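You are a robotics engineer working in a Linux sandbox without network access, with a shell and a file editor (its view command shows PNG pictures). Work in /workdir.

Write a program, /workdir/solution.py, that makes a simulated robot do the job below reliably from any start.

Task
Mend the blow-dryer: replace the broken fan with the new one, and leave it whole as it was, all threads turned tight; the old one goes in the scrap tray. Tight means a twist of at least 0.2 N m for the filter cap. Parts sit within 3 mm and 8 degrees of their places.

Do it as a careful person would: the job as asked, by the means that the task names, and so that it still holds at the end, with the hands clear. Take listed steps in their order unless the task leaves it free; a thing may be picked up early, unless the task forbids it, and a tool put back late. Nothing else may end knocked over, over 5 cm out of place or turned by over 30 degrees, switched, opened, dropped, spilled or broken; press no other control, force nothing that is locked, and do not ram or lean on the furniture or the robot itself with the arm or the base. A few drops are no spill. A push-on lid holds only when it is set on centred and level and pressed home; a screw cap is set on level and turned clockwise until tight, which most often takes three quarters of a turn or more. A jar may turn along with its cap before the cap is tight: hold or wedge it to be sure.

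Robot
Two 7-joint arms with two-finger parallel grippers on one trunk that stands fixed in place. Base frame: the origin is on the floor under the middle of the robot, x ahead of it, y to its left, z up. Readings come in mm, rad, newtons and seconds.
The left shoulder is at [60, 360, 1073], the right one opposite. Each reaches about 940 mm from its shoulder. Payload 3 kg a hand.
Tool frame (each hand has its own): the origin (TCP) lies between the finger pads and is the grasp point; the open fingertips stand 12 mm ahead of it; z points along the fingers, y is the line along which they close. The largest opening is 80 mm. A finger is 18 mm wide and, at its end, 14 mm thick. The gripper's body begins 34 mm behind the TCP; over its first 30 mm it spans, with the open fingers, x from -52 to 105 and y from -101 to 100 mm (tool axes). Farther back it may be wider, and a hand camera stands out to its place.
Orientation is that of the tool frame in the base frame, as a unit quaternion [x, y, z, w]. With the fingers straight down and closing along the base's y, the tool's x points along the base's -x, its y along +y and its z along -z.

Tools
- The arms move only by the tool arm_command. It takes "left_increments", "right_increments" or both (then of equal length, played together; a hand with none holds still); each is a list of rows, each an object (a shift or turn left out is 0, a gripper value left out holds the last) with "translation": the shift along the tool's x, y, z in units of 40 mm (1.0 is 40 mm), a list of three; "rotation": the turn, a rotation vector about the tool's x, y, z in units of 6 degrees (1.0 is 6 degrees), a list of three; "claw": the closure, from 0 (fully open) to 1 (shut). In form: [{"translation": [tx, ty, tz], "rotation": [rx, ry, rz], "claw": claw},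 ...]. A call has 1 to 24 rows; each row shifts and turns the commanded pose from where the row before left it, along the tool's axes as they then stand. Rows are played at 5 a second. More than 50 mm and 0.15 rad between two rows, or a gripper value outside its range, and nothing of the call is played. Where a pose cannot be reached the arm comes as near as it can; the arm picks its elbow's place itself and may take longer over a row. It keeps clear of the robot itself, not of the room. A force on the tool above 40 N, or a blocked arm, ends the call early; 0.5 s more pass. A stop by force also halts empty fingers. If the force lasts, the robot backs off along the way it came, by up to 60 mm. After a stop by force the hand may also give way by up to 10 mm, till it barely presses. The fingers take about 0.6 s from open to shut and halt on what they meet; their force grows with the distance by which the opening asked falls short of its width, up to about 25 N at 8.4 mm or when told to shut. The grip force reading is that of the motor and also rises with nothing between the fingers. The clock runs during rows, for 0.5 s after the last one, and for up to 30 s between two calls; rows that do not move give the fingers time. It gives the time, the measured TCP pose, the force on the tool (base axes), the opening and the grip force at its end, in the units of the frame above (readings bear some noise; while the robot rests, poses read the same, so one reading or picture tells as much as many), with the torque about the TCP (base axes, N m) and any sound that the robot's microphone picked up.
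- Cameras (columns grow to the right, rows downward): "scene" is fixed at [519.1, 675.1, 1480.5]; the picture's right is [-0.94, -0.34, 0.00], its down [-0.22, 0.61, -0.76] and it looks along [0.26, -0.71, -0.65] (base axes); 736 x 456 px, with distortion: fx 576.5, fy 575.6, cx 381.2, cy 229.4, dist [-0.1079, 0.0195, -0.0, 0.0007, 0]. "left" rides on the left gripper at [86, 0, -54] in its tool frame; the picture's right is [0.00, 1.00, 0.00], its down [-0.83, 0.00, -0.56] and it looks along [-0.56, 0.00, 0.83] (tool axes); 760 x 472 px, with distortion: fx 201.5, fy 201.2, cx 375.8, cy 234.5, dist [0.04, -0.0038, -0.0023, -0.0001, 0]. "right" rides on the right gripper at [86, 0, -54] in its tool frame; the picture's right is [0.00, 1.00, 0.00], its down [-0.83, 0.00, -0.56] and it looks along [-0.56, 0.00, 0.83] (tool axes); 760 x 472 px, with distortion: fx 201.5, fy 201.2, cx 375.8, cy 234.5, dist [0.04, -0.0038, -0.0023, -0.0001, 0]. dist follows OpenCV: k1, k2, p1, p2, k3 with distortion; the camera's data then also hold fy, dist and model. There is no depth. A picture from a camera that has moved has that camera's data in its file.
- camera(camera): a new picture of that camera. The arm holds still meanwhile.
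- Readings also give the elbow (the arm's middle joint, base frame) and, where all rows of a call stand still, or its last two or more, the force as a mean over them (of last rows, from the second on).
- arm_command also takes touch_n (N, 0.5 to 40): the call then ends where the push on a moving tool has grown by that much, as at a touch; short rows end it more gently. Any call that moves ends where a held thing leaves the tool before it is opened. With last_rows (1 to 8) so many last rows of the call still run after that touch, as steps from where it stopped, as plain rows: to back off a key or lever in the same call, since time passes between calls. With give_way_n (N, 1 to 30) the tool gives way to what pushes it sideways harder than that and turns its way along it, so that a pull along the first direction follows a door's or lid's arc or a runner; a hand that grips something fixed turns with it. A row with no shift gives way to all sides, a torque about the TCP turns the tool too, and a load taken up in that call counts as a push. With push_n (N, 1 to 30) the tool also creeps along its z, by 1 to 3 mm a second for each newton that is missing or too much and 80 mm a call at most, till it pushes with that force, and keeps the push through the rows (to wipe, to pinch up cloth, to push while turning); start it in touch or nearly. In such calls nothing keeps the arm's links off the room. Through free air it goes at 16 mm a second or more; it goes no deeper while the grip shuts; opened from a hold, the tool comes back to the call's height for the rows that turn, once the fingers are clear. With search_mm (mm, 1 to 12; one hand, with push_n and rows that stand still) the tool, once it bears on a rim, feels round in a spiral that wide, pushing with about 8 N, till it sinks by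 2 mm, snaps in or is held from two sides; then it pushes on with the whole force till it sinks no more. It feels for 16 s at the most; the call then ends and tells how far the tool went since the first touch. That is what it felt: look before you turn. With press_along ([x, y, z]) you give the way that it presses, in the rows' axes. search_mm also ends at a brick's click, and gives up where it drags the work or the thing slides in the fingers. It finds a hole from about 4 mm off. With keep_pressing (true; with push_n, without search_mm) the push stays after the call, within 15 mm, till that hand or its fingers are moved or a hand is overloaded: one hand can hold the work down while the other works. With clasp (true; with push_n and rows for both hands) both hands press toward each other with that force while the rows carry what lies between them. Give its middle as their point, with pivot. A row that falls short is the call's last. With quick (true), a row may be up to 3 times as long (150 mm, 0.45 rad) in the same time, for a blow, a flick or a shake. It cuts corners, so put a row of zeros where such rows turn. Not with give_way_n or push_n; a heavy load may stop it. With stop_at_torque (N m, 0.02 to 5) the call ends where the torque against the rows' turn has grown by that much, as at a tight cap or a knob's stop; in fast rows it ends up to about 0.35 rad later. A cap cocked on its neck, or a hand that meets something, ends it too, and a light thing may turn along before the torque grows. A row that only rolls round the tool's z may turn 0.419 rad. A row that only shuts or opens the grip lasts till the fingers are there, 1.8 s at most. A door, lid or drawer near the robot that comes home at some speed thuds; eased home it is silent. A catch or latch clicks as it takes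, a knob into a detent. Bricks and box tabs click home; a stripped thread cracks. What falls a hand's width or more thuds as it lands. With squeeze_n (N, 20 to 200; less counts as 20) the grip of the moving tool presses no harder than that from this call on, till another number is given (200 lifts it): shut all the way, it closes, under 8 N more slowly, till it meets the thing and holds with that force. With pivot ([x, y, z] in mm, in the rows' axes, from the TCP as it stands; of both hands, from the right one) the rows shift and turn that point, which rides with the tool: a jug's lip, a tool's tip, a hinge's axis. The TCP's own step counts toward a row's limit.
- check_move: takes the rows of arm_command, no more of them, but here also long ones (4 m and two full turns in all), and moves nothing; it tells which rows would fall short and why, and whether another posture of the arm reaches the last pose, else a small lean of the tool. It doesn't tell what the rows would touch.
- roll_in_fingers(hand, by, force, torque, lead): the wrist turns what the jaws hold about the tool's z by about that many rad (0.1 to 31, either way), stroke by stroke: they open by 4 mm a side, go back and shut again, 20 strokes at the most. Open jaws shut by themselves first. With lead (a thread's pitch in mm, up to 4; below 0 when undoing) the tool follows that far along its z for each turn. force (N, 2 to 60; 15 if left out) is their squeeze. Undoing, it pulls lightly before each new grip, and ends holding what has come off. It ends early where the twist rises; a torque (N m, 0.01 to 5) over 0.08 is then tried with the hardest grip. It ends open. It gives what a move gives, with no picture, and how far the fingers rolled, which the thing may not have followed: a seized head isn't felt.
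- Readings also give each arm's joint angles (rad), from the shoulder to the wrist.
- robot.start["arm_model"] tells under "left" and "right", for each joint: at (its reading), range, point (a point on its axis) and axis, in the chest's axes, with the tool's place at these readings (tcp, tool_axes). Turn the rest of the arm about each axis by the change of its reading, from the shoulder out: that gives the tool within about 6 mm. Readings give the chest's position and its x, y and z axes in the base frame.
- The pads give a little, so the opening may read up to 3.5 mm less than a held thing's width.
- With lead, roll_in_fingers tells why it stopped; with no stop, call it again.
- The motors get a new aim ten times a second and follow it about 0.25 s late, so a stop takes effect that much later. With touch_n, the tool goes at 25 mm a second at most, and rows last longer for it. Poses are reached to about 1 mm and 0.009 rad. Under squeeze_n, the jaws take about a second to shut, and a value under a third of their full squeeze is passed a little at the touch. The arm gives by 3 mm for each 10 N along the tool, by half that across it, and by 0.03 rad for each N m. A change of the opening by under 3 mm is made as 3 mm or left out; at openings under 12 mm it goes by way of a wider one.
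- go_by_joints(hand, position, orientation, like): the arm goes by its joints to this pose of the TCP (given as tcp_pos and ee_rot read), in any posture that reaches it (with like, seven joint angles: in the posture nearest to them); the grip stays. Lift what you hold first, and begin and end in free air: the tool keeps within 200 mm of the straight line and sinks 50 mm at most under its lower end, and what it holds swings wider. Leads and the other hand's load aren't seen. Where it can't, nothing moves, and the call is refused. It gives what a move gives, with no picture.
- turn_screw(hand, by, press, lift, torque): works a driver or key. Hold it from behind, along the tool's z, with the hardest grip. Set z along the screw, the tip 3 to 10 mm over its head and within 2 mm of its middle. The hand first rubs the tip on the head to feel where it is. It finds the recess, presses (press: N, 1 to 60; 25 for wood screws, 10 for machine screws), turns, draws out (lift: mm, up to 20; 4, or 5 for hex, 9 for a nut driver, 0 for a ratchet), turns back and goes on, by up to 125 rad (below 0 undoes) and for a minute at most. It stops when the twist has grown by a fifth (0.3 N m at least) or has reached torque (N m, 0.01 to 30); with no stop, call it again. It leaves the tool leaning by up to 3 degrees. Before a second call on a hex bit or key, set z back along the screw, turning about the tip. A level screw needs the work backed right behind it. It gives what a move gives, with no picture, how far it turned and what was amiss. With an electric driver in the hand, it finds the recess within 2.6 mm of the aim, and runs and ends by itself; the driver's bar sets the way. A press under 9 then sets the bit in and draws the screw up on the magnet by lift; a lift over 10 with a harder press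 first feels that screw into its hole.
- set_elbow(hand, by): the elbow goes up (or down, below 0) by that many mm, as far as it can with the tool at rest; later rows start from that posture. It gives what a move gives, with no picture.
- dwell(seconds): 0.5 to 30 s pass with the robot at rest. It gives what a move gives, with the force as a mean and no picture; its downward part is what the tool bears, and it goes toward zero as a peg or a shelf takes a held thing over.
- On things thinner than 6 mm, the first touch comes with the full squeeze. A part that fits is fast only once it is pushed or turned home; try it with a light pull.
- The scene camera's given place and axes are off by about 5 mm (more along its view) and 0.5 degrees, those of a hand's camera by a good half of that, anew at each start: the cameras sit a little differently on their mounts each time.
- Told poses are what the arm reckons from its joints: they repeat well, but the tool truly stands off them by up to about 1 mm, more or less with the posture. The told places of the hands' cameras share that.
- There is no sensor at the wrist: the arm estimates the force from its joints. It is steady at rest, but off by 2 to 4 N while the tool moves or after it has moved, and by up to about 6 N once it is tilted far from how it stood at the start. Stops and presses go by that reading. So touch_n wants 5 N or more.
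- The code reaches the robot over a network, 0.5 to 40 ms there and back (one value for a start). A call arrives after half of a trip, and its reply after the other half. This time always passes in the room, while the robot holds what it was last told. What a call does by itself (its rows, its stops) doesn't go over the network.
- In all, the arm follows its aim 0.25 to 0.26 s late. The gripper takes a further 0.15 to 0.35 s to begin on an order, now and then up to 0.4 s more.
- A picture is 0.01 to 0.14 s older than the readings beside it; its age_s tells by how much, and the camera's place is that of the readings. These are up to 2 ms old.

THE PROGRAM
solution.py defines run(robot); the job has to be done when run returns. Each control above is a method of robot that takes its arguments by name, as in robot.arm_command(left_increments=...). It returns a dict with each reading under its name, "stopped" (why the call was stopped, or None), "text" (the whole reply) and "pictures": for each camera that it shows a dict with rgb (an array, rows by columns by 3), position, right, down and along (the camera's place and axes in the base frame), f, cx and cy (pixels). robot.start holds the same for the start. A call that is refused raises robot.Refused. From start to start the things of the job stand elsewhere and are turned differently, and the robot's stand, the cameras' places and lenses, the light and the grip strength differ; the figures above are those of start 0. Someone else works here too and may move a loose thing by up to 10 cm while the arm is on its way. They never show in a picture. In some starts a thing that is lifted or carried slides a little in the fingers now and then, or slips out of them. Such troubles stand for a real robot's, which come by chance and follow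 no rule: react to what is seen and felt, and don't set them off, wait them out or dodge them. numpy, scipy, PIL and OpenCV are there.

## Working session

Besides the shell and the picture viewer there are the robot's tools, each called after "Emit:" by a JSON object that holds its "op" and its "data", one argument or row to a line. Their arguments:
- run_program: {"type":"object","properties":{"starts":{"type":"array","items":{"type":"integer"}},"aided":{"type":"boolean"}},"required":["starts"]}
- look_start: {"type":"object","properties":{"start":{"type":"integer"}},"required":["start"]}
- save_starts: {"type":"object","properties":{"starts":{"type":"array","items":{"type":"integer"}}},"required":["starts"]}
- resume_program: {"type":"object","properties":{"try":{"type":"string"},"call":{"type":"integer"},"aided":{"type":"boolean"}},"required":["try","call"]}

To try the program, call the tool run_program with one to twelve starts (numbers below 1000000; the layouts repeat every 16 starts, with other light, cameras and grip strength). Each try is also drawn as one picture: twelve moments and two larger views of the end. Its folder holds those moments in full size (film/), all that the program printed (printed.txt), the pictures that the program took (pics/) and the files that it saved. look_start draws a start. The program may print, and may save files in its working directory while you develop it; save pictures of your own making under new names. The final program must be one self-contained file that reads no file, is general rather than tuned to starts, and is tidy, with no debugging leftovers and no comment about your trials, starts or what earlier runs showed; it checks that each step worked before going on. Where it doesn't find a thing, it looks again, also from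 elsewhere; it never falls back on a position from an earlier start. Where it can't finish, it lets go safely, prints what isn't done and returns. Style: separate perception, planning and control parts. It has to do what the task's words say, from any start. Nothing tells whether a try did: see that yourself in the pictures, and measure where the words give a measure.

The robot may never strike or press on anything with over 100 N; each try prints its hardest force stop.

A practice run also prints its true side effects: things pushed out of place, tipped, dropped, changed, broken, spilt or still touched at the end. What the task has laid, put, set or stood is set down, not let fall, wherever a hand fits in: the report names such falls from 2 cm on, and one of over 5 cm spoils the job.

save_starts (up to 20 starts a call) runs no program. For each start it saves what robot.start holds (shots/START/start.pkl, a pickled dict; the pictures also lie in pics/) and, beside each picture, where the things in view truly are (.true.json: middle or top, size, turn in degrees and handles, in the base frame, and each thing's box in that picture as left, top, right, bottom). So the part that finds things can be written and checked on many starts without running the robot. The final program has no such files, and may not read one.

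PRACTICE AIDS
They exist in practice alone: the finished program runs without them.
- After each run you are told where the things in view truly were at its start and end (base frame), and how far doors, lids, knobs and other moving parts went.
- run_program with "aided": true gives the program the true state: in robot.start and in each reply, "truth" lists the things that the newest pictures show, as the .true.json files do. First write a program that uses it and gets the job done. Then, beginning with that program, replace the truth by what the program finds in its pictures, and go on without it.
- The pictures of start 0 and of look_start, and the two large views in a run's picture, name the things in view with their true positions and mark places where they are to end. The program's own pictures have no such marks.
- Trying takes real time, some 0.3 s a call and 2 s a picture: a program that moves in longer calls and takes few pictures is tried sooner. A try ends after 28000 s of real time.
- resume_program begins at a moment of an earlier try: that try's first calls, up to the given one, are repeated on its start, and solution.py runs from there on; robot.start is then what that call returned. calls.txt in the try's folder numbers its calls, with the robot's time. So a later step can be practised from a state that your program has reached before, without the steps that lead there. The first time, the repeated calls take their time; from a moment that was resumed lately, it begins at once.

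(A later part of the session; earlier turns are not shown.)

```bash
cd /workdir && sed -n 1130,1690p solution.py
```

```text
        self.link, self.side = link, side
        self.mount = None
        self.holding = None
        self.grip = None
        self.blocked = []

    def read(self, name):
        return np.array(self.link.reading[f"{self.side}_{name}"], float)

    @property
    def point(self):
        return self.read("tcp_pos")

    @property
    def axes(self):
        return Rotation.from_quat(self.read("ee_rot")).as_matrix()

    @property
    def gap(self):
        return float(self.read("finger_gap"))

    @property
    def lift_force(self):
        return self.read("wrist_force")[2]

    @property
    def pose(self):
        axes = self.axes
        yaw = np.degrees(np.arctan2(-axes[0, 1], axes[1, 1]))
        wrist = np.degrees(self.read("joint angles")[6] - 0.45) * (1 if self.side == "left" else -1)
        yaw += 360 * round((wrist - yaw) / 360)
        return Pose(self.point, yaw, np.degrees(np.arctan2(axes[:, 2] @ heading(yaw), -axes[2, 2])))

    def rows_along(self, path, step=40.0, turn_step=7.5):
        rows, point, axes = [], self.point, self.axes
        for start, goal in itertools.pairwise([self.pose, *path]):
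            for pose in steps_between(start, goal, step, turn_step):
                rotation = Rotation.from_matrix(axes.T @ pose.axes).as_rotvec(degrees=True)
                rows.append({"translation": (axes.T @ (pose.point - point) / 40).tolist(),
                             "rotation": (rotation / 6).tolist()})
                point, axes = pose.point, pose.axes
        return rows

    def command(self, rows, **options):
        """Play rows. Returns why they were cut short, or None."""
        for first in range(0, len(rows), 24):
            reply = self.link.call("arm_command", **{f"{self.side}_increments": rows[first:first + 24]}, **options)
            self.check_hold()
            if reply["stopped"]:
                return reply["stopped"]
        return None

    def check_hold(self):
        part = self.holding
        if part and (self.gap < part.grip_width - 5 or PART_GONE in (self.link.reading["stopped"] or "")):
            self.holding = None
            raise Lost(f"the {part.name} slipped out of the fingers", self.point)

    def can_follow(self, *path):
        rows = self.rows_along(path, step=120.0, turn_step=40.0)
        reply = self.link.ask("check_move", **{f"{self.side}_increments": rows})
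        return "every row is in reach" in reply["text"]

    def move(self, *path, step=40.0):
        stopped = self.command(self.rows_along(path, step))
        if stopped and PART_GONE in stopped:
            stopped = self.command(self.rows_along(path, step))
        if stopped and np.linalg.norm(self.point - path[-1].point) > 6:
            raise Blocked(f"the {self.side} arm did not get through: {stopped}")

    def settle(self, pose, within=0.35):
        """Move to a pose, and correct until the readings agree with it sideways."""
        self.move(pose, step=20.0)
        for _ in range(4):
            if np.linalg.norm((self.point - pose.point)[:2]) <= within:
                break
            self.move(pose)

    def path_over(self, pose, height):
        """Up to a safe height, across, and no farther down than that."""
        now = self.pose
        rise = [within_reach(self.side, now.lifted_to(height), 0.0)] if now.point[2] < height - 3 else []
        return rise + [within_reach(self.side, pose.lifted_to(max(height, pose.point[2])), 0.0)]

    def lower(self, pose, step=5.0, force=6.0):
        """Go gently toward a pose. Returns whether something was touched on the way."""
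        return bool(self.command(self.rows_along([pose], step), touch_n=force))

    def touch_down(self, pose):
        """Go down until the load bears. A touch above the pose counts only if it is felt there again."""
        for _ in range(4):
            before = self.point[2]
            touched = self.lower(pose.shifted(-10 * UP), step=4.0)
            if not touched or self.point[2] < pose.point[2] + 2 or self.point[2] > before - 3:
                return

    def shift(self, by, step=20.0, **options):
        """Shift the commanded pose, which keeps whatever push the hand already has."""
        count = max(1, int(np.ceil(np.linalg.norm(by) / step)))
        return self.command([{"translation": (self.axes.T @ by / count / 40).tolist()}] * count, **options)

    def open(self, opening=FULL_OPENING):
        self.holding = None
        self.command([{"claw": 1 - opening / FULL_OPENING}])

    def take(self, part, pose, leeway=2.0):
        """Come down round a part and shut the fingers on it. A pose that it does not get to is kept in mind."""
        self.open(approach_opening(part))
        self.blocked.append(pose)
        self.settle(pose.shifted((part.height - part.tips_above_foot + 10) * UP))
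        if self.lower(pose, force=8.0) and self.point[2] > pose.point[2] + leeway:
            raise Trouble(f"the fingers met something on the way to the {part.name}")
        self.blocked.pop()
        self.command([{"claw": 1.0}])
        if abs(self.gap - part.grip_width) > leeway + 0.5:
            self.open(approach_opening(part))
            raise Lost(f"the fingers did not get hold of the {part.name}", self.point)
        self.holding, self.grip = part, pose

    def let_go(self, opening, rise):
        self.open(opening)
        self.move(within_reach(self.side, self.pose.shifted(rise * UP), -3.0), step=15.0)

    def screw(self, way, torque, goal):
        """Turn what the fingers hold along its thread. Returns whether that ended with the goal's words."""
        self.holding = None
        for _ in range(3):
            stopped = self.link.call("roll_in_fingers", hand=self.side, by=16 * way, force=25, torque=torque,
                                     lead=THREAD_PITCH * way)["stopped"]
            if stopped:
                return goal in stopped
        return False

    def look(self):
        picture = self.link.ask("camera", camera=self.side)["pictures"][self.side]
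        if self.mount is None and self.gap > FULL_OPENING - 5:
            self.mount = calibrated_mount(View(picture, self.point, self.axes, self.gap))
        return View(picture, self.point, self.axes, self.gap, self.mount)


# ---------------------------------------------------------------------------------------------
# The job
# ---------------------------------------------------------------------------------------------

ATTEMPTS = 8
LOOK_ROUNDS = 3
TIGHT_TORQUE = 0.5
# How far above its seat a part is still clear of the dryer, and below what height it counts as gone in.
ENTRY = {NEW_FAN: (18.0, 8.0), BASKET: (34.0, 4.5), CAP: (48.0, 9.0)}


class Job:
    """The steps of the repair. Each checks its own result and is tried again after a trouble."""

    def __init__(self, robot):
        self.link = Link(robot)
        self.hands = {side: Hand(self.link, side) for side in SHOULDER}
        self.scene = None
        self.worker = None

    def run(self):
        steps = [("find the dryer, the tray and the new fan", self.survey, None),
                 ("take off the filter cap", self.set_aside, CAP),
                 ("take out the lint basket", self.set_aside, BASKET),
                 ("put the broken fan in the scrap tray", self.scrap, OLD_FAN),
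                 ("press the new fan on", self.put_on, NEW_FAN),
                 ("put the lint basket back", self.put_on, BASKET),
                 ("screw the filter cap tight", self.put_on, CAP)]
        undone = [words for words, *_ in steps]
        for words, step, part in steps:
            try:
                self.persist(step, part) if part else step()
                undone.remove(words)
            except Trouble as trouble:
                print(f"Could not {words}, because {trouble}.")
                if not (isinstance(trouble, Missing) and part == OLD_FAN):
                    break
        self.withdraw()
        print(f"Not done: {'; '.join(undone)}." if undone else "The blow-dryer is mended.")

    def persist(self, step, part):
        """Try a step until it works, but not on and on against something that is in the way."""
        trouble, blocks = None, 0
        for _ in range(ATTEMPTS):
            try:
                if trouble:
                    print(f"Trying again, because {trouble}.")
                    self.recover(part, trouble)
                return step(part)
            except Missing:
                raise
            except Trouble as newest:
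                trouble, blocks = newest, blocks + isinstance(newest, Blocked)
                if blocks > 1:
                    break
        raise trouble

    def recover(self, part, trouble):
        """Get back to empty hands, with the part on the dryer or upright in a known place."""
        scene = self.scene
        for hand in self.hands.values():
            self.unload(hand)
            hand.move(*hand.path_over(hand.pose, self.height))
        if isinstance(trouble, HemmedIn):
            self.make_room(part)
        if isinstance(trouble, Lost):
            scene.fitted = [other for other in scene.fitted if other != part]
            if np.linalg.norm((trouble.point - scene.axis)[:2]) < 45 and self.look_at_dryer(part) is not None:
                scene.fitted.append(part)
        scene.lying.pop(part, None)
        if part not in scene.fitted:
            self.search(part)

    def withdraw(self):
        for action, hand in itertools.product((self.unload, self.put_back, self.rest), self.hands.values()):
            try:
                action(hand)
            except Trouble as trouble:
                print(f"The {hand.side} hand could not be cleared, because {trouble}.")

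    # Moving about

    @property
    def height(self):
        return self.scene.bench + PASSING_HEIGHT if self.scene else 1050.0

    def rest(self, hand):
        home = Pose(np.array([480.0, 380.0 * OUTWARD[hand.side], 1050.0]))
        if np.linalg.norm(hand.point - home.point) > 20:
            hand.move(*hand.path_over(home, self.height))

    def use(self, side):
        """One hand, with the other out of its way."""
        for hand in self.hands.values():
            if hand.side != side:
                self.rest(hand)
        return self.hands[side]

    def travel(self, hand, pose):
        hand.move(*hand.path_over(pose, self.height), pose)

    def first_reachable(self, hand, poses, purpose):
        for pose in poses[:15]:
            if hand.can_follow(*hand.path_over(pose, self.height), pose):
                return pose
        raise Trouble(f"the {hand.side} hand has no clear way to {purpose}")

    # Looking

    def survey(self):
        views, axis = [], None
        for x, y in ((600, 200), (560, 130), (620, 330)):
            for hand in self.hands.values():
                self.travel(hand, Pose(np.array([x, y * OUTWARD[hand.side], 1070.0])))
                hand.open()
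            views += [hand.look() for hand in self.hands.values()]
            axis = find_dryer(views)
            if axis is not None:
                break
        else:
            raise Trouble("the dryer was not found")
        scene = self.scene = Scene(axis, 0.0)
        self.worker = self.hands[sides_by_reach(scene.seat(CAP) + 60 * UP)[0]]
        for round_number in range(LOOK_ROUNDS):
            views += self.tour(round_number)
            scene.axis = fit_shape(views, CAP_EDGES, scene.seat(CAP), (5, 5, 5))[0] - CAP.seat * UP
            scene.axis = self.inspect(CAP) - CAP.seat * UP
            missing = describe_bench(views, scene)
            if not missing:
                return
        raise Trouble(f"{missing} was not found")

    def tour(self, round_number):
        """Pictures of the whole bench from above; the working hand takes the last of them."""
        views = []
        for hand in sorted(self.hands.values(), key=lambda hand: hand is self.worker):
            self.use(hand.side)
            for pose in tour_poses(self.scene, hand.side, round_number):
                self.travel(hand, pose)
                views.append(hand.look())
        return views

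    def look_at_dryer(self, part):
        """The foot of a part on the dryer, or with no part the motor's top; None if it is not seen there."""
        hand, scene = self.use(self.worker.side), self.scene
        top = scene.axis + (part.seat + part.height if part else SHAFT_TIP - 10) * UP
        for round_number in range(LOOK_ROUNDS):
            views = []
            for pose in inspection_poses(hand.side, top, round_number):
                if np.linalg.norm((hand.point - pose.point)[:2]) < 40:
                    hand.move(pose)
                else:
                    self.travel(hand, pose)
                hand.open()
                views.append(hand.look())
            found = find_seated(views, scene, part) if part else find_motor(views, scene)
            if found is not None:
                return found
        return None

    def inspect(self, part):
        found = self.look_at_dryer(part)
        if found is None:
            raise Lost(f"the {part.name if part else 'bare motor'} was not seen on the dryer", self.scene.axis)
        return found

    def search(self, part):
        """Look over the whole bench for a part and for what it may have hit, and stand it up if it has fallen."""
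        scene = self.scene
        for round_number in range(LOOK_ROUNDS):
            views = self.tour(round_number)
            self.tray_has_stayed(views)
            for other, before in scene.lying.items():
                foot = find_standing(views, scene, other, before, 150)
                scene.lying[other] = before if foot is None else foot
            finder, radius = (find_cup, 420) if part in CUPS else (find_standing, 330)
            found = finder(views, scene, part, scene.axis, radius)
            if found is not None:
                scene.lying[part] = self.stand_up(part, found.middle) if part in CUPS else found
                return
        raise Missing(f"the {part.name} was not found on the bench")

    def look_round(self, part, spot):
        """How a cap or basket lies near a spot, from pictures taken all round it."""
        hand, views = self.use(sides_by_reach(spot)[0]), []
        for pose in circling_poses(self.scene, hand.side, spot):
            self.travel(hand, pose)
            hand.open()
            views.append(hand.look())
        lie = find_cup(views, self.scene, part, spot, 100)
        if lie is None:
            raise Lost(f"the {part.name} is not where it was", spot)
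        return lie

    def has_stayed(self, hand, part, within):
        """Look for a part on the bench, note where it is, and tell whether that is where it was."""
        before = self.scene.lying[part]
        foot = find_again(hand.look(), self.scene, part)
        if foot is None:
            raise Lost(f"the {part.name} is not where it was", before)
        self.scene.lying[part] = foot
        return np.linalg.norm(foot - before) < within

    def tray_has_stayed(self, views):
        """Note where the tray is if the views show it, and tell whether that is where it was."""
        before, found = self.scene.tray, find_tray(views, self.scene)
        if found:
            self.scene.tray, self.scene.tray_yaw = found
        return bool(found) and np.linalg.norm(self.scene.tray - before) < 8

    # Taking and setting down

    def take_off(self, part):
        """Lift a part off the dryer. Returns the hand that holds it."""
        foot = self.inspect(part)
        hand = self.pull_off(part, foot) if part in (OLD_FAN, NEW_FAN) else self.lift_off(part, foot)
        self.scene.fitted.remove(part)
        return hand

    def lift_off(self, part, foot):
        """A cap at the very start of its thread can be neither lifted nor turned back, so it is screwed on first."""
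        hand, raised = self.worker, foot[2] - self.scene.seat(part)[2]
        hand.take(part, Pose(foot + grip_height(part) * UP))
        if part == CAP and raised < 1.5 * THREAD_LENGTH:
            if raised > 0.5 * THREAD_LENGTH:
                hand.screw(1, TIGHT_TORQUE / 2, "torque asked")
            if not hand.screw(-1, 0.8, "come off"):
                hand.open()
                raise Trouble("the filter cap did not come off its thread")
            hand.holding = part
        hand.move(within_reach(hand.side, hand.pose.lifted_to(self.height), -3.0), step=10.0)
        return hand

    def pull_off(self, part, foot):
        """One hand holds the dryer down by its handle while the other pulls the fan off its shaft."""
        sides = sorted(SHOULDER, key=lambda side: -OUTWARD[side] * heading(self.scene.handle)[1])
        holder, puller = self.use(sides[0]), self.hands[sides[1]]
        hold = self.first_reachable(holder, holds_on_handle(self.scene, holder.side), "the handle")
        holder.move(*holder.path_over(hold, self.height))
        holder.open(0.0)
        holder.move(hold.shifted(15 * UP))
        try:
            if not holder.lower(hold.shifted(-10 * UP), step=3.0) or holder.point[2] > hold.point[2] + 6:
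                raise Trouble("the handle was not felt in its place")
            holder.shift(-5 * UP, step=2.0)
            pull = self.first_reachable(puller, pulls(self.scene, puller.side, foot, hold), f"the {part.name}")
            puller.open(approach_opening(part))
            self.travel(puller, pull.shifted(28 * UP))
            puller.take(part, pull)
            puller.shift(32 * UP, step=3.0)
            if not self.link.heard("pop") and puller.lift_force < -7:
                puller.lower(pull, force=8.0)
                puller.open(approach_opening(part))
                raise Trouble(f"the {part.name} did not come off its shaft")
            puller.move(within_reach(puller.side, puller.pose.shifted(15 * UP), 2.0))
        finally:
            holder.move(hold.shifted(15 * UP), hold.shifted(20 * UP - 130 * hold.axes[:, 2]))
            self.rest(holder)
        return puller

    def fetch(self, part, sides):
        """Take a part off the bench, following it if it has been moved. Returns the hand, still at the bench."""
        scene = self.scene
        for _ in range(ATTEMPTS):
            hand, pose = self.plan_grasp(part, grasps(scene, sides, part))
            planned_at = scene.lying[part]
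            hand.move(*hand.path_over(pose, self.height))
            if not self.has_stayed(hand, part, 8):
                continue
            hand.open(approach_opening(part))
            hand.move(pose.shifted(45 * UP))
            if self.has_stayed(hand, part, 4):
                hand.take(part, pose.shifted(scene.lying[part] - planned_at))
                return hand
        raise Trouble(f"the {part.name} did not stay in one place")

    def plan_grasp(self, part, ways):
        for side, poses in ways:
            for pose in [pose for pose in poses if not any(map(pose.is_like, self.hands[side].blocked))][:8]:
                hand = self.use(side)
                if hand.can_follow(*hand.path_over(pose, self.height), pose):
                    return hand, pose
        raise HemmedIn(f"there is no room to take the {part.name}")

    def set_down(self, hand, pose, opening):
        """Carry the held part to a pose, lower it until it bears, and let go of it."""
        part = hand.holding
        if np.linalg.norm((hand.point - pose.point)[:2]) > 10 or hand.point[2] < pose.point[2] + 32:
            hand.move(*hand.path_over(pose, carrying_height(self.scene, hand.side, part, hand.pose, pose)))
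        hand.move(pose.shifted(32 * UP))
        hand.touch_down(pose)
        self.scene.lying[part] = at_height(pose.point, self.scene.bench)
        self.scene.turned[part] += pose.yaw - hand.grip.yaw
        hand.let_go(opening, 60)

    def unload(self, hand):
        """Stand what a hand holds on the mat."""
        part = hand.holding
        if part:
            places = parking_places(self.scene, hand.side, part, hand.grip.lean)
            self.set_down(hand, self.first_reachable(hand, places, "a bare spot"), approach_opening(part))

    def put_back(self, hand):
        """Set what a hand holds down where it was taken."""
        if hand.holding:
            self.set_down(hand, hand.grip, approach_opening(hand.holding))

    def make_room(self, part):
        """Move the loose part that stands nearest to another one elsewhere on the mat."""
        scene = self.scene
        apart = {other: np.linalg.norm(foot - scene.lying[part]) for other, foot in scene.lying.items()
                 if other != part and not scene.in_tray(foot)}
        if min(apart.values(), default=np.inf) < 130:
            other = min(apart, key=apart.get)
            self.unload(self.fetch(other, sides_by_reach(scene.lying[other])))

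    def stand_up(self, part, spot):
        """Tip a cap or basket on its foot, by a quarter turn at a time. Returns where it stands."""
        scene = self.scene
        for _ in range(ATTEMPTS):
            lie = self.look_round(part, spot)
            if not lie.tilt:
                return lie.foot(part)
            scene.lying[part] = at_height(lie.middle, scene.bench)
            hand, grip = self.plan_grasp(part, tipping_grasps(scene, part, lie))
            hand.move(*hand.path_over(grip, self.height))
            hand.take(part, grip, leeway=4.0)
            places = tipping_places(scene, hand.side, part, lie, grip)
            self.set_down(hand, self.first_reachable(hand, places, "a bare spot"), part.grip_width + 10)
            spot = scene.lying.pop(part)
        raise Trouble(f"the {part.name} could not be stood up")

    # The steps

    def set_aside(self, part):
        if part in self.scene.fitted:
            hand = self.take_off(part)
            self.unload(hand)
            self.has_stayed(hand, part, 8)

    def scrap(self, part):
        scene = self.scene
        if part in scene.lying and scene.in_tray(scene.lying[part]):
            return
        hand = self.take_off(part) if part in scene.fitted else self.fetch(part, sides_by_reach(scene.tray + 200 * UP))
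        scene.lying.pop(part, None)
        for _ in range(3):
            pose = self.first_reachable(self.use(hand.side), tray_places(scene, hand.side, hand.grip.lean), "the tray")
            hand.move(*hand.path_over(pose, self.height - 30))
            if self.tray_has_stayed([hand.look()]):
                hand.move(pose.shifted(85 * UP))
                if self.tray_has_stayed([hand.look()]):
                    break
        else:
            raise Trouble("the scrap tray did not stay in one place")
        self.set_down(hand, pose, part.grip_width + 10)
        hand.move(pose.shifted(90 * UP))
        self.tray_has_stayed([hand.look()])
        self.has_stayed(hand, part, 8)
        if not scene.in_tray(scene.lying[part]):
            raise Trouble(f"the {part.name} is beside the tray")

    def put_on(self, part):
        scene = self.scene
        self.set_aside(part)
        if scene.target is None:
            scene.target = self.inspect(scene.fitted[-1] if scene.fitted else None)
        hand = self.fetch(part, sorted(SHOULDER, key=lambda side: side != self.worker.side))
        gripped = (scene.lying.pop(part) - hand.point) @ hand.axes * (1, 0, 1)
        hand.move(hand.pose.shifted(40 * UP), step=15.0)
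        poses = fittings(scene, hand.side, part, hand.grip) if hand is self.worker else []
        if not poses:
            raise Trouble(f"the {part.name} has to be gripped anew")
        self.insert(part, poses[0], gripped)
        scene.fitted.append(part)
        scene.turned[part] += poses[0].yaw - hand.grip.yaw
        scene.target = None
        fast = self.press_home() if part == NEW_FAN else part == BASKET or hand.screw(1, TIGHT_TORQUE, "torque asked")
        hand.let_go(approach_opening(part), part.height + 10)
        if not fast:
            raise Trouble(f"the {part.name} did not get fast")
        foot = self.inspect(part)
        if np.linalg.norm(foot - scene.seat(part)) > 3.5:
            raise Trouble(f"the {part.name} does not sit in its place")
        scene.target = foot

    def insert(self, part, pose, gripped):
        """Lower the held part into its seat, trying round about if it comes to rest on a rim."""
        hand, (clear, gone_in) = self.worker, ENTRY[part]
        hand.move(*hand.path_over(pose, pose.point[2] + clear + 27))
        carried = find_held(hand.look(), part, gripped)
        if carried is None or np.linalg.norm(carried - gripped) > 3.0:
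            raise Trouble(f"the {part.name} has slid in the fingers")
        foot = at_height(self.scene.target, self.scene.seat(part)[2])
        pose = Pose(foot - pose.axes @ (carried + gripped) / 2, pose.yaw, pose.lean)
        for offset in peck_offsets():
            hand.settle(pose.shifted(offset + clear * UP))
            hand.lower(pose.shifted(offset - 8 * UP), step=3.0, force=5.0)
            if hand.point[2] < pose.point[2] + gone_in:
                return
            hand.move(hand.pose.lifted_to(pose.point[2] + clear), step=6.0)
        self.scene.target = None
        raise Trouble(f"the {part.name} did not go in")

    def press_home(self):
        """Push the held fan down its shaft. Returns whether it snapped on."""
        hand, snapped = self.worker, self.link.heard("snap")
        for _ in range(16):
            if snapped or hand.lift_force > 32:
                break
            hand.shift(-2 * UP)
            snapped = self.link.heard("snap")
        hand.shift(max(hand.lift_force, 0.0) / 2.2 * UP)
        return snapped


def run(robot):
    Job(robot).run()
```

Emit:
{"op": "run_program", "data": {
  "starts": [75,76,77,78,79,80,81,82,83,84,85,86]
}}

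```text
start 75: the program ran to its end; ended at 824 s after 504 calls; force stops 0; side effects: none; picture: runs/043_start75/film.png
truly, at the start (base frame, mm): new fan middle [670.0, 233.0, 752.0], turned -92.0 degrees; filter cap middle [728.0, 62.0, 884.0], turned -25.0 degrees; scrap tray top [614.0, 75.0, 744.0], turned -7.0 degrees; square lotion bottle middle [708.0, -233.0, 779.0], turned -82.0 degrees; little funnel middle [703.0, -166.0, 762.0], turned -90.0 degrees; little pot middle [613.0, -206.0, 753.0], turned -90.0 degrees; little pot middle [613.0, -286.0, 753.0], turned -90.0 degrees; square spray bottle middle [788.0, -233.0, 779.0], turned -82.0 degrees; square shampoo bottle middle [788.0, -166.0, 779.0], turned -82.0 degrees; kit caddy middle [738.0, -371.0, 754.0], turned -90.0 degrees; cord inlet middle [596.0, 305.0, 750.0], turned -90.0 degrees; blow-dryer body middle [750.0, 108.0, 813.0], turned -25.0 degrees; pot lid middle [613.0, -456.0, 746.0], turned -90.0 degrees; capacitor middle [588.0, 385.0, 750.0], turned -90.0 degrees; travel kit leaflet middle [935.0, -371.0, 873.0], turned -90.0 degrees; scrap tray middle [614.0, 75.0, 753.0], turned -7.0 degrees
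truly, at the end (base frame, mm): lint basket middle [757.0, -58.0, 759.0], turned 66.0 degrees; new fan middle [728.0, 62.0, 883.0], turned -2.0 degrees; filter cap middle [639.0, -58.0, 766.0], turned -26.0 degrees; broken fan middle [615.0, 75.0, 756.0], turned -95.0 degrees; scrap tray top [615.0, 76.0, 744.0], turned -7.0 degrees; capacitor middle [588.0, 385.0, 750.0], turned -90.0 degrees; cord inlet middle [596.0, 305.0, 750.0], turned -90.0 degrees; switch block middle [596.0, 457.0, 750.0], turned -90.0 degrees; pot lid middle [613.0, -456.0, 746.0], turned -90.0 degrees; little pot middle [613.0, -286.0, 753.0], turned -90.0 degrees; cold shot button middle [666.0, 456.0, 750.0], turned -90.0 degrees; little pot middle [613.0, -206.0, 753.0], turned -90.0 degrees; square lotion bottle middle [708.0, -233.0, 779.0], turned -82.0 degrees; kit caddy middle [738.0, -371.0, 754.0], turned -90.0 degrees; top shell middle [730.0, 348.0, 763.0], turned -90.0 degrees; bottle cap middle [708.0, -506.0, 748.0], turned -90.0 degrees
Trying again, because the lint basket has to be gripped anew.
Trying again, because the lint basket has to be gripped anew.
Trying again, because the lint basket has to be gripped anew.
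Trying again, because the lint basket has to be gripped anew.
Trying again, because the lint basket slipped out of the fingers.
Trying again, because the lint basket has to be gripped anew.
Trying again, because the lint basket has to be gripped anew.
Could not put the lint basket back, because the lint basket has to be gripped anew.
Not done: put the lint basket back; screw the filter cap tight.

start 76: the program ran to its end; ended at 365 s after 205 calls; force stops 0; side effects: none; picture: runs/043_start76/film.png
truly, at the start (base frame, mm): new fan middle [631.0, 63.0, 752.0], turned -57.0 degrees; filter cap middle [778.0, 62.0, 884.0], turned -25.0 degrees; scrap tray top [808.0, -68.0, 744.0], turned -90.0 degrees; cord inlet middle [646.0, 305.0, 750.0], turned -90.0 degrees; blow-dryer body middle [800.0, 108.0, 813.0], turned -25.0 degrees; capacitor middle [638.0, 385.0, 750.0], turned -90.0 degrees; little pot middle [663.0, -286.0, 753.0], turned -90.0 degrees; square lotion bottle middle [758.0, -233.0, 779.0], turned -82.0 degrees; little pot middle [663.0, -206.0, 753.0], turned -90.0 degrees; little funnel middle [753.0, -166.0, 762.0], turned -90.0 degrees; top shell middle [780.0, 348.0, 763.0], turned -90.0 degrees; switch block middle [646.0, 457.0, 750.0], turned -90.0 degrees; pot lid middle [663.0, -456.0, 746.0], turned -90.0 degrees; square spray bottle middle [838.0, -233.0, 779.0], turned -82.0 degrees; kit caddy middle [788.0, -371.0, 754.0], turned -90.0 degrees; cold shot button middle [716.0, 457.0, 750.0], turned -90.0 degrees
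truly, at the end (base frame, mm): lint basket middle [778.0, 63.0, 883.0], turned -23.0 degrees; filter cap middle [778.0, 63.0, 884.0], turned -25.0 degrees; broken fan middle [808.0, -71.0, 756.0], turned -114.0 degrees; scrap tray top [811.0, -68.0, 744.0], turned -90.0 degrees; capacitor middle [638.0, 385.0, 750.0], turned -90.0 degrees; cord inlet middle [646.0, 305.0, 750.0], turned -90.0 degrees; switch block middle [646.0, 457.0, 750.0], turned -90.0 degrees; pot lid middle [663.0, -456.0, 746.0], turned -90.0 degrees; little pot middle [663.0, -286.0, 753.0], turned -90.0 degrees; cold shot button middle [716.0, 457.0, 750.0], turned -90.0 degrees; little pot middle [663.0, -206.0, 753.0], turned -90.0 degrees; square lotion bottle middle [758.0, -233.0, 779.0], turned -82.0 degrees; kit caddy middle [788.0, -371.0, 754.0], turned -90.0 degrees; bottle cap middle [758.0, -506.0, 748.0], turned -90.0 degrees; bottom shell middle [740.0, 543.0, 771.0], turned -90.0 degrees; top shell middle [780.0, 348.0, 763.0], turned -90.0 degrees
The blow-dryer is mended.

start 77: the program ran to its end; ended at 441 s after 246 calls; force stops 0; side effects: none; picture: runs/043_start77/film.png
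truly, at the start (base frame, mm): lint basket middle [778.0, 112.0, 883.0], turned -25.0 degrees; new fan middle [708.0, 249.0, 752.0], turned -74.0 degrees; filter cap middle [778.0, 112.0, 884.0], turned -25.0 degrees; scrap tray top [808.0, -18.0, 744.0], turned -90.0 degrees; cord inlet middle [646.0, 355.0, 750.0], turned -90.0 degrees; capacitor middle [638.0, 435.0, 750.0], turned -90.0 degrees; switch block middle [646.0, 506.0, 750.0], turned -90.0 degrees; top shell middle [780.0, 398.0, 763.0], turned -90.0 degrees; cold shot button middle [716.0, 506.0, 750.0], turned -90.0 degrees; blow-dryer body middle [800.0, 158.0, 813.0], turned -25.0 degrees; little funnel middle [753.0, -116.0, 762.0], turned -90.0 degrees; square lotion bottle middle [758.0, -183.0, 779.0], turned -82.0 degrees; little pot middle [663.0, -156.0, 753.0], turned -90.0 degrees; little pot middle [663.0, -236.0, 753.0], turned -90.0 degrees; square shampoo bottle middle [838.0, -116.0, 779.0], turned -82.0 degrees; square spray bottle middle [838.0, -183.0, 779.0], turned -82.0 degrees
truly, at the end (base frame, mm): lint basket middle [778.0, 113.0, 883.0], turned -24.0 degrees; filter cap middle [779.0, 113.0, 884.0], turned -29.0 degrees; broken fan middle [808.0, -34.0, 756.0], turned -76.0 degrees; scrap tray top [809.0, -18.0, 744.0], turned -90.0 degrees; capacitor middle [638.0, 435.0, 750.0], turned -90.0 degrees; cord inlet middle [646.0, 355.0, 750.0], turned -90.0 degrees; pot lid middle [663.0, -406.0, 746.0], turned -90.0 degrees; switch block middle [646.0, 506.0, 750.0], turned -90.0 degrees; little pot middle [663.0, -236.0, 753.0], turned -90.0 degrees; cold shot button middle [716.0, 506.0, 750.0], turned -90.0 degrees; bottle cap middle [758.0, -456.0, 748.0],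 turned -90.0 degrees; little pot middle [663.0, -156.0, 753.0], turned -90.0 degrees; kit caddy middle [788.0, -321.0, 754.0], turned -90.0 degrees; top shell middle [780.0, 398.0, 763.0], turned -90.0 degrees; square lotion bottle middle [758.0, -183.0, 779.0], turned -82.0 degrees
Trying again, because the filter cap slipped out of the fingers.
The blow-dryer is mended.

start 78: the program ran to its end; ended at 363 s after 207 calls; force stops 0; side effects: none; picture: runs/043_start78/film.png
truly, at the start (base frame, mm): new fan middle [689.0, 122.0, 752.0], turned -81.0 degrees; filter cap middle [778.0, 12.0, 884.0], turned -25.0 degrees; scrap tray top [808.0, -118.0, 744.0], turned -90.0 degrees; capacitor middle [638.0, 335.0, 750.0], turned -90.0 degrees; cord inlet middle [646.0, 255.0, 750.0], turned -90.0 degrees; switch block middle [646.0, 406.0, 750.0], turned -90.0 degrees; little pot middle [663.0, -256.0, 753.0], turned -90.0 degrees; little pot middle [663.0, -336.0, 753.0], turned -90.0 degrees; cold shot button middle [716.0, 406.0, 750.0], turned -90.0 degrees; top shell middle [780.0, 298.0, 763.0], turned -90.0 degrees; little funnel middle [753.0, -216.0, 762.0], turned -90.0 degrees; square lotion bottle middle [758.0, -283.0, 779.0], turned -82.0 degrees; bottom shell middle [740.0, 493.0, 771.0], turned -90.0 degrees
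truly, at the end (base frame, mm): lint basket middle [778.0, 13.0, 883.0], turned -24.0 degrees; filter cap middle [778.0, 13.0, 884.0], turned -26.0 degrees; broken fan middle [804.0, -118.0, 756.0], turned -96.0 degrees; scrap tray top [810.0, -118.0, 744.0], turned -90.0 degrees; capacitor middle [638.0, 335.0, 750.0], turned -90.0 degrees; switch block middle [646.0, 406.0, 750.0], turned -90.0 degrees; little pot middle [663.0, -336.0, 753.0], turned -90.0 degrees; cord inlet middle [646.0, 255.0, 750.0], turned -90.0 degrees; little pot middle [663.0, -256.0, 753.0], turned -90.0 degrees; pot lid middle [663.0, -506.0, 746.0], turned -90.0 degrees; cold shot button middle [716.0, 406.0, 750.0], turned -90.0 degrees; square lotion bottle middle [758.0, -283.0, 779.0], turned -82.0 degrees; bottom shell middle [740.0, 493.0, 771.0], turned -90.0 degrees; little funnel middle [753.0, -216.0, 762.0], turned -90.0 degrees; kit caddy middle [788.0, -421.0, 754.0], turned -90.0 degrees; top shell middle [780.0, 298.0, 763.0], turned -90.0 degrees
The blow-dryer is mended.

start 79: the program ran to its end; ended at 360 s after 212 calls; force stops 0; side effects: none; picture: runs/043_start79/film.png
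truly, at the start (base frame, mm): new fan middle [574.0, 157.0, 752.0], turned -127.0 degrees; filter cap middle [728.0, 112.0, 884.0], turned -25.0 degrees; scrap tray top [758.0, -18.0, 744.0], turned -90.0 degrees; square lotion bottle middle [708.0, -183.0, 779.0], turned -82.0 degrees; little pot middle [613.0, -236.0, 753.0], turned -90.0 degrees; little pot middle [613.0, -156.0, 753.0], turned -90.0 degrees; little funnel middle [703.0, -116.0, 762.0], turned -90.0 degrees; square spray bottle middle [788.0, -183.0, 779.0], turned -82.0 degrees; kit caddy middle [738.0, -321.0, 754.0], turned -90.0 degrees; square shampoo bottle middle [788.0, -116.0, 779.0], turned -82.0 degrees; pot lid middle [613.0, -406.0, 746.0], turned -90.0 degrees; scrap tray middle [758.0, -18.0, 753.0], turned -90.0 degrees; bottle cap middle [708.0, -456.0, 748.0], turned -90.0 degrees; travel kit leaflet middle [935.0, -321.0, 873.0], turned -90.0 degrees; blow-dryer body middle [750.0, 158.0, 813.0], turned -25.0 degrees; cord inlet middle [596.0, 355.0, 750.0], turned -90.0 degrees
truly, at the end (base frame, mm): lint basket middle [728.0, 112.0, 883.0], turned -25.0 degrees; filter cap middle [728.0, 112.0, 884.0], turned -27.0 degrees; broken fan middle [755.0, -16.0, 756.0], turned -115.0 degrees; scrap tray top [759.0, -18.0, 744.0], turned -90.0 degrees; cord inlet middle [596.0, 355.0, 750.0], turned -90.0 degrees; capacitor middle [588.0, 435.0, 750.0], turned -90.0 degrees; pot lid middle [613.0, -406.0, 746.0], turned -90.0 degrees; switch block middle [596.0, 507.0, 750.0], turned -90.0 degrees; little pot middle [613.0, -236.0, 753.0], turned -90.0 degrees; cold shot button middle [666.0, 506.0, 750.0], turned -90.0 degrees; bottle cap middle [708.0, -456.0, 748.0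], turned -90.0 degrees; top shell middle [730.0, 398.0, 763.0], turned -90.0 degrees; kit caddy middle [738.0, -321.0, 754.0], turned -90.0 degrees; little pot middle [613.0, -156.0, 753.0], turned -90.0 degrees; square lotion bottle middle [708.0, -183.0, 779.0], turned -82.0 degrees; bottom shell middle [690.0, 593.0, 771.0], turned -90.0 degrees
The blow-dryer is mended.

start 80: the program ran to its end; ended at 356 s after 201 calls; force stops 0; side effects: none; picture: runs/043_start80/film.png
truly, at the start (base frame, mm): lint basket middle [778.0, 112.0, 883.0], turned -25.0 degrees; new fan middle [661.0, 149.0, 752.0], turned -91.0 degrees; filter cap middle [778.0, 112.0, 884.0], turned -25.0 degrees; scrap tray top [808.0, -18.0, 744.0], turned -90.0 degrees; little funnel middle [753.0, -116.0, 762.0], turned -90.0 degrees; square lotion bottle middle [758.0, -183.0, 779.0], turned -82.0 degrees; little pot middle [663.0, -156.0, 753.0], turned -90.0 degrees; cord inlet middle [646.0, 355.0, 750.0], turned -90.0 degrees; capacitor middle [638.0, 435.0, 750.0], turned -90.0 degrees; little pot middle [663.0, -236.0, 753.0], turned -90.0 degrees; square shampoo bottle middle [838.0, -116.0, 779.0], turned -82.0 degrees; square spray bottle middle [838.0, -183.0, 779.0], turned -82.0 degrees; blow-dryer body middle [800.0, 158.0, 813.0], turned -25.0 degrees; switch block middle [646.0, 506.0, 750.0], turned -90.0 degrees; scrap tray middle [808.0, -18.0, 753.0], turned -90.0 degrees
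truly, at the end (base frame, mm): lint basket middle [777.0, 113.0, 883.0], turned -25.0 degrees; filter cap middle [778.0, 113.0, 884.0], turned -28.0 degrees; broken fan middle [797.0, -34.0, 756.0], turned -75.0 degrees; scrap tray top [809.0, -18.0, 744.0], turned -90.0 degrees; capacitor middle [638.0, 435.0, 750.0], turned -90.0 degrees; cord inlet middle [646.0, 355.0, 750.0], turned -90.0 degrees; pot lid middle [663.0, -406.0, 746.0], turned -90.0 degrees; switch block middle [646.0, 506.0, 750.0], turned -90.0 degrees; little pot middle [663.0, -236.0, 753.0], turned -90.0 degrees; cold shot button middle [716.0, 506.0, 750.0], turned -90.0 degrees; bottle cap middle [758.0, -456.0, 748.0], turned -90.0 degrees; little pot middle [663.0, -156.0, 753.0], turned -90.0 degrees; kit caddy middle [788.0, -321.0, 754.0], turned -90.0 degrees; top shell middle [780.0, 398.0, 763.0], turned -90.0 degrees; square lotion bottle middle [758.0, -183.0, 779.0], turned -82.0 degrees
The blow-dryer is mended.

start 81: the program ran to its end; ended at 350 s after 195 calls; force stops 0; side effects: none; picture: runs/043_start81/film.png
truly, at the start (base frame, mm): new fan middle [709.0, 174.0, 752.0], turned -117.0 degrees; filter cap middle [728.0, 12.0, 884.0], turned -25.0 degrees; scrap tray top [758.0, -118.0, 744.0], turned -90.0 degrees; little funnel middle [703.0, -216.0, 762.0], turned -90.0 degrees; square lotion bottle middle [708.0, -283.0, 779.0], turned -82.0 degrees; little pot middle [613.0, -256.0, 753.0], turned -90.0 degrees; cord inlet middle [596.0, 255.0, 750.0], turned -90.0 degrees; capacitor middle [588.0, 335.0, 750.0], turned -90.0 degrees; little pot middle [613.0, -336.0, 753.0], turned -90.0 degrees; square shampoo bottle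 middle [788.0, -216.0, 779.0], turned -82.0 degrees; square spray bottle middle [788.0, -283.0, 779.0], turned -82.0 degrees; switch block middle [596.0, 407.0, 750.0], turned -90.0 degrees; blow-dryer body middle [750.0, 58.0, 813.0], turned -25.0 degrees; scrap tray middle [758.0, -118.0, 753.0], turned -90.0 degrees; cold shot button middle [666.0, 406.0, 750.0], turned -90.0 degrees; top shell middle [730.0, 298.0, 763.0], turned -90.0 degrees
truly, at the end (base frame, mm): lint basket middle [728.0, 12.0, 883.0], turned -24.0 degrees; filter cap middle [728.0, 12.0, 884.0], turned -25.0 degrees; broken fan middle [760.0, -119.0, 756.0], turned -115.0 degrees; scrap tray top [758.0, -118.0, 744.0], turned -90.0 degrees; capacitor middle [588.0, 335.0, 750.0], turned -90.0 degrees; switch block middle [596.0, 407.0, 750.0], turned -90.0 degrees; little pot middle [613.0, -336.0, 753.0], turned -90.0 degrees; cord inlet middle [596.0, 255.0, 750.0], turned -90.0 degrees; little pot middle [613.0, -256.0, 753.0], turned -90.0 degrees; pot lid middle [613.0, -506.0, 746.0], turned -90.0 degrees; cold shot button middle [666.0, 406.0, 750.0], turned -90.0 degrees; square lotion bottle middle [708.0, -283.0, 779.0], turned -82.0 degrees; bottom shell middle [690.0, 493.0, 771.0], turned -90.0 degrees; kit caddy middle [738.0, -421.0, 754.0], turned -90.0 degrees; little funnel middle [703.0, -216.0, 762.0], turned -90.0 degrees; top shell middle [730.0, 298.0, 763.0], turned -90.0 degrees
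The blow-dryer is mended.

start 82: the program ran to its end; ended at 359 s after 204 calls; force stops 0; side effects: none; picture: runs/043_start82/film.png
truly, at the start (base frame, mm): new fan middle [791.0, 227.0, 752.0], turned -83.0 degrees; filter cap middle [728.0, 62.0, 884.0], turned -25.0 degrees; scrap tray top [758.0, -68.0, 744.0], turned -90.0 degrees; capacitor middle [588.0, 385.0, 750.0], turned -90.0 degrees; cord inlet middle [596.0, 305.0, 750.0], turned -90.0 degrees; switch block middle [596.0, 457.0, 750.0], turned -90.0 degrees; little pot middle [613.0, -206.0, 753.0], turned -90.0 degrees; little funnel middle [703.0, -166.0, 762.0], turned -90.0 degrees; square lotion bottle middle [708.0, -233.0, 779.0], turned -82.0 degrees; cold shot button middle [666.0, 456.0, 750.0], turned -90.0 degrees; little pot middle [613.0, -286.0, 753.0], turned -90.0 degrees; top shell middle [730.0, 348.0, 763.0], turned -90.0 degrees; blow-dryer body middle [750.0, 108.0, 813.0], turned -25.0 degrees
truly, at the end (base frame, mm): lint basket middle [728.0, 63.0, 883.0], turned -26.0 degrees; filter cap middle [728.0, 63.0, 884.0], turned -26.0 degrees; broken fan middle [756.0, -69.0, 756.0], turned -115.0 degrees; scrap tray top [758.0, -68.0, 744.0], turned -90.0 degrees; capacitor middle [588.0, 385.0, 750.0], turned -90.0 degrees; cord inlet middle [596.0, 305.0, 750.0], turned -90.0 degrees; pot lid middle [613.0, -456.0, 746.0], turned -90.0 degrees; little pot middle [613.0, -286.0, 753.0], turned -90.0 degrees; cold shot button middle [666.0, 456.0, 750.0], turned -90.0 degrees; little pot middle [613.0, -206.0, 753.0], turned -90.0 degrees; square lotion bottle middle [708.0, -233.0, 779.0], turned -82.0 degrees; kit caddy middle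 [738.0, -371.0, 754.0], turned -90.0 degrees; bottle cap middle [708.0, -506.0, 748.0], turned -90.0 degrees; top shell middle [730.0, 348.0, 763.0], turned -90.0 degrees; bottom shell middle [690.0, 543.0, 771.0], turned -90.0 degrees; little funnel middle [703.0, -166.0, 762.0], turned -90.0 degrees
The blow-dryer is mended.

start 83: the program ran to its end; ended at 355 s after 199 calls; force stops 0; side effects: none; picture: runs/043_start83/film.png
truly, at the start (base frame, mm): new fan middle [680.0, 128.0, 752.0], turned -111.0 degrees; filter cap middle [778.0, 12.0, 884.0], turned -25.0 degrees; scrap tray top [808.0, -118.0, 744.0], turned -90.0 degrees; cord inlet middle [646.0, 255.0, 750.0], turned -90.0 degrees; capacitor middle [638.0, 335.0, 750.0], turned -90.0 degrees; little pot middle [663.0, -256.0, 753.0], turned -90.0 degrees; switch block middle [646.0, 406.0, 750.0], turned -90.0 degrees; little funnel middle [753.0, -216.0, 762.0], turned -90.0 degrees; square lotion bottle middle [758.0, -283.0, 779.0], turned -82.0 degrees; little pot middle [663.0, -336.0, 753.0], turned -90.0 degrees; cold shot button middle [716.0, 406.0, 750.0], turned -90.0 degrees; top shell middle [780.0, 298.0, 763.0], turned -90.0 degrees; blow-dryer body middle [800.0, 58.0, 813.0], turned -25.0 degrees; square shampoo bottle middle [838.0, -216.0, 779.0], turned -82.0 degrees; scrap tray middle [808.0, -118.0, 753.0], turned -90.0 degrees
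truly, at the end (base frame, mm): lint basket middle [778.0, 13.0, 883.0], turned -25.0 degrees; filter cap middle [778.0, 12.0, 884.0], turned -27.0 degrees; broken fan middle [805.0, -117.0, 756.0], turned -115.0 degrees; scrap tray top [811.0, -118.0, 744.0], turned -90.0 degrees; capacitor middle [638.0, 335.0, 750.0], turned -90.0 degrees; switch block middle [646.0, 406.0, 750.0], turned -90.0 degrees; little pot middle [663.0, -336.0, 753.0], turned -90.0 degrees; cord inlet middle [646.0, 255.0, 750.0], turned -90.0 degrees; little pot middle [663.0, -256.0, 753.0], turned -90.0 degrees; pot lid middle [663.0, -506.0, 746.0], turned -90.0 degrees; cold shot button middle [716.0, 406.0, 750.0], turned -90.0 degrees; square lotion bottle middle [758.0, -283.0, 779.0], turned -82.0 degrees; bottom shell middle [740.0, 493.0, 771.0], turned -90.0 degrees; little funnel middle [753.0, -216.0, 762.0], turned -90.0 degrees; kit caddy middle [788.0, -421.0, 754.0], turned -90.0 degrees; top shell middle [780.0, 298.0, 763.0], turned -90.0 degrees
The blow-dryer is mended.

start 84: the program ran to its end; ended at 374 s after 220 calls; force stops 0; side effects: none; picture: runs/043_start84/film.png
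truly, at the start (base frame, mm): new fan middle [594.0, 69.0, 752.0], turned -91.0 degrees; filter cap middle [728.0, -38.0, 884.0], turned -25.0 degrees; scrap tray top [758.0, -168.0, 744.0], turned -90.0 degrees; little pot middle [613.0, -306.0, 753.0], turned -90.0 degrees; cord inlet middle [596.0, 205.0, 750.0], turned -90.0 degrees; capacitor middle [588.0, 285.0, 750.0], turned -90.0 degrees; little funnel middle [703.0, -266.0, 762.0], turned -90.0 degrees; square lotion bottle middle [708.0, -333.0, 779.0], turned -82.0 degrees; little pot middle [613.0, -386.0, 753.0], turned -90.0 degrees; top shell middle [730.0, 248.0, 763.0], turned -90.0 degrees; blow-dryer body middle [750.0, 8.0, 813.0], turned -25.0 degrees; switch block middle [596.0, 357.0, 750.0], turned -90.0 degrees; cold shot button middle [666.0, 357.0, 750.0], turned -90.0 degrees; scrap tray middle [758.0, -168.0, 753.0], turned -90.0 degrees; square shampoo bottle middle [788.0, -266.0, 779.0], turned -82.0 degrees; square spray bottle middle [788.0, -333.0, 779.0], turned -82.0 degrees
truly, at the end (base frame, mm): new fan middle [729.0, -38.0, 883.0], turned -90.0 degrees; filter cap middle [729.0, -38.0, 884.0], turned -162.0 degrees; broken fan middle [756.0, -168.0, 756.0], turned -115.0 degrees; scrap tray top [759.0, -168.0, 744.0], turned -90.0 degrees; switch block middle [596.0, 357.0, 750.0], turned -90.0 degrees; little pot middle [613.0, -386.0, 753.0], turned -90.0 degrees; capacitor middle [588.0, 285.0, 750.0], turned -90.0 degrees; little pot middle [613.0, -306.0, 753.0], turned -90.0 degrees; cold shot button middle [666.0, 357.0, 750.0], turned -90.0 degrees; square lotion bottle middle [708.0, -333.0, 779.0], turned -82.0 degrees; cord inlet middle [596.0, 205.0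, 750.0], turned -90.0 degrees; bottom shell middle [690.0, 443.0, 771.0], turned -90.0 degrees; pot lid middle [613.0, -556.0, 746.0], turned -90.0 degrees; little funnel middle [703.0, -266.0, 762.0], turned -90.0 degrees; mouth grille middle [682.0, 570.0, 761.0], turned 0.0 degrees; kit caddy middle [738.0, -471.0, 754.0], turned -90.0 degrees
The blow-dryer is mended.

start 85: the program ran to its end; ended at 374 s after 214 calls; force stops 0; side effects: none; picture: runs/043_start85/film.png
truly, at the start (base frame, mm): new fan middle [646.0, 103.0, 752.0], turned -80.0 degrees; filter cap middle [778.0, 62.0, 884.0], turned -25.0 degrees; scrap tray top [808.0, -68.0, 744.0], turned -90.0 degrees; cord inlet middle [646.0, 305.0, 750.0], turned -90.0 degrees; blow-dryer body middle [800.0, 108.0, 813.0], turned -25.0 degrees; capacitor middle [638.0, 385.0, 750.0], turned -90.0 degrees; little pot middle [663.0, -206.0, 753.0], turned -90.0 degrees; little pot middle [663.0, -286.0, 753.0], turned -90.0 degrees; top shell middle [780.0, 348.0, 763.0], turned -90.0 degrees; switch block middle [646.0, 456.0, 750.0], turned -90.0 degrees; square lotion bottle middle [758.0, -233.0, 779.0], turned -82.0 degrees; cold shot button middle [716.0, 456.0, 750.0], turned -90.0 degrees; little funnel middle [753.0, -166.0, 762.0], turned -90.0 degrees
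truly, at the end (base frame, mm): lint basket middle [778.0, 63.0, 883.0], turned -24.0 degrees; filter cap middle [778.0, 62.0, 884.0], turned -24.0 degrees; broken fan middle [789.0, -68.0, 756.0], turned -113.0 degrees; scrap tray top [811.0, -69.0, 744.0], turned -90.0 degrees; capacitor middle [638.0, 385.0, 750.0], turned -90.0 degrees; cord inlet middle [646.0, 305.0, 750.0], turned -90.0 degrees; pot lid middle [663.0, -456.0, 746.0], turned -90.0 degrees; little pot middle [663.0, -286.0, 753.0], turned -90.0 degrees; cold shot button middle [716.0, 456.0, 750.0], turned -90.0 degrees; little pot middle [663.0, -206.0, 753.0], turned -90.0 degrees; square lotion bottle middle [758.0, -233.0, 779.0], turned -82.0 degrees; kit caddy middle [788.0, -371.0, 754.0], turned -90.0 degrees; bottle cap middle [758.0, -506.0, 748.0], turned -90.0 degrees; bottom shell middle [740.0, 543.0, 771.0], turned -90.0 degrees; top shell middle [780.0, 348.0, 763.0], turned -90.0 degrees; little funnel middle [753.0, -166.0, 762.0], turned -90.0 degrees
The blow-dryer is mended.

start 86: the program ran to its end; ended at 355 s after 204 calls; force stops 0; side effects: none; picture: runs/043_start86/film.png
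truly, at the start (base frame, mm): new fan middle [574.0, 135.0, 752.0], turned -119.0 degrees; filter cap middle [728.0, 12.0, 884.0], turned -25.0 degrees; scrap tray top [758.0, -118.0, 744.0], turned -90.0 degrees; capacitor middle [588.0, 335.0, 750.0], turned -90.0 degrees; cord inlet middle [596.0, 255.0, 750.0], turned -90.0 degrees; switch block middle [596.0, 407.0, 750.0], turned -90.0 degrees; cold shot button middle [666.0, 407.0, 750.0], turned -90.0 degrees; top shell middle [730.0, 298.0, 763.0], turned -90.0 degrees; little pot middle [613.0, -256.0, 753.0], turned -90.0 degrees; bottom shell middle [690.0, 493.0, 771.0], turned -90.0 degrees; little funnel middle [703.0, -216.0, 762.0], turned -90.0 degrees; little pot middle [613.0, -336.0, 753.0], turned -90.0 degrees; square lotion bottle middle [708.0, -283.0, 779.0], turned -82.0 degrees; blow-dryer body middle [750.0, 58.0, 813.0], turned -25.0 degrees; square shampoo bottle middle [788.0, -216.0, 779.0], turned -82.0 degrees; scrap tray middle [758.0, -118.0, 753.0], turned -90.0 degrees
truly, at the end (base frame, mm): lint basket middle [729.0, 12.0, 883.0], turned -23.0 degrees; filter cap middle [729.0, 12.0, 884.0], turned -25.0 degrees; broken fan middle [752.0, -114.0, 756.0], turned -114.0 degrees; scrap tray top [759.0, -118.0, 744.0], turned -90.0 degrees; capacitor middle [588.0, 335.0, 750.0], turned -90.0 degrees; little pot middle [613.0, -336.0, 753.0], turned -90.0 degrees; cord inlet middle [596.0, 255.0, 750.0], turned -90.0 degrees; little pot middle [613.0, -256.0, 753.0], turned -90.0 degrees; pot lid middle [613.0, -506.0, 746.0], turned -90.0 degrees; cold shot button middle [666.0, 407.0, 750.0], turned -90.0 degrees; square lotion bottle middle [708.0, -283.0, 779.0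], turned -82.0 degrees; bottom shell middle [690.0, 493.0, 771.0], turned -90.0 degrees; kit caddy middle [738.0, -421.0, 754.0], turned -90.0 degrees; little funnel middle [703.0, -216.0, 762.0], turned -90.0 degrees; top shell middle [730.0, 298.0, 763.0], turned -90.0 degrees; bottle cap middle [708.0, -556.0, 748.0], turned -90.0 degrees
The blow-dryer is mended.
```

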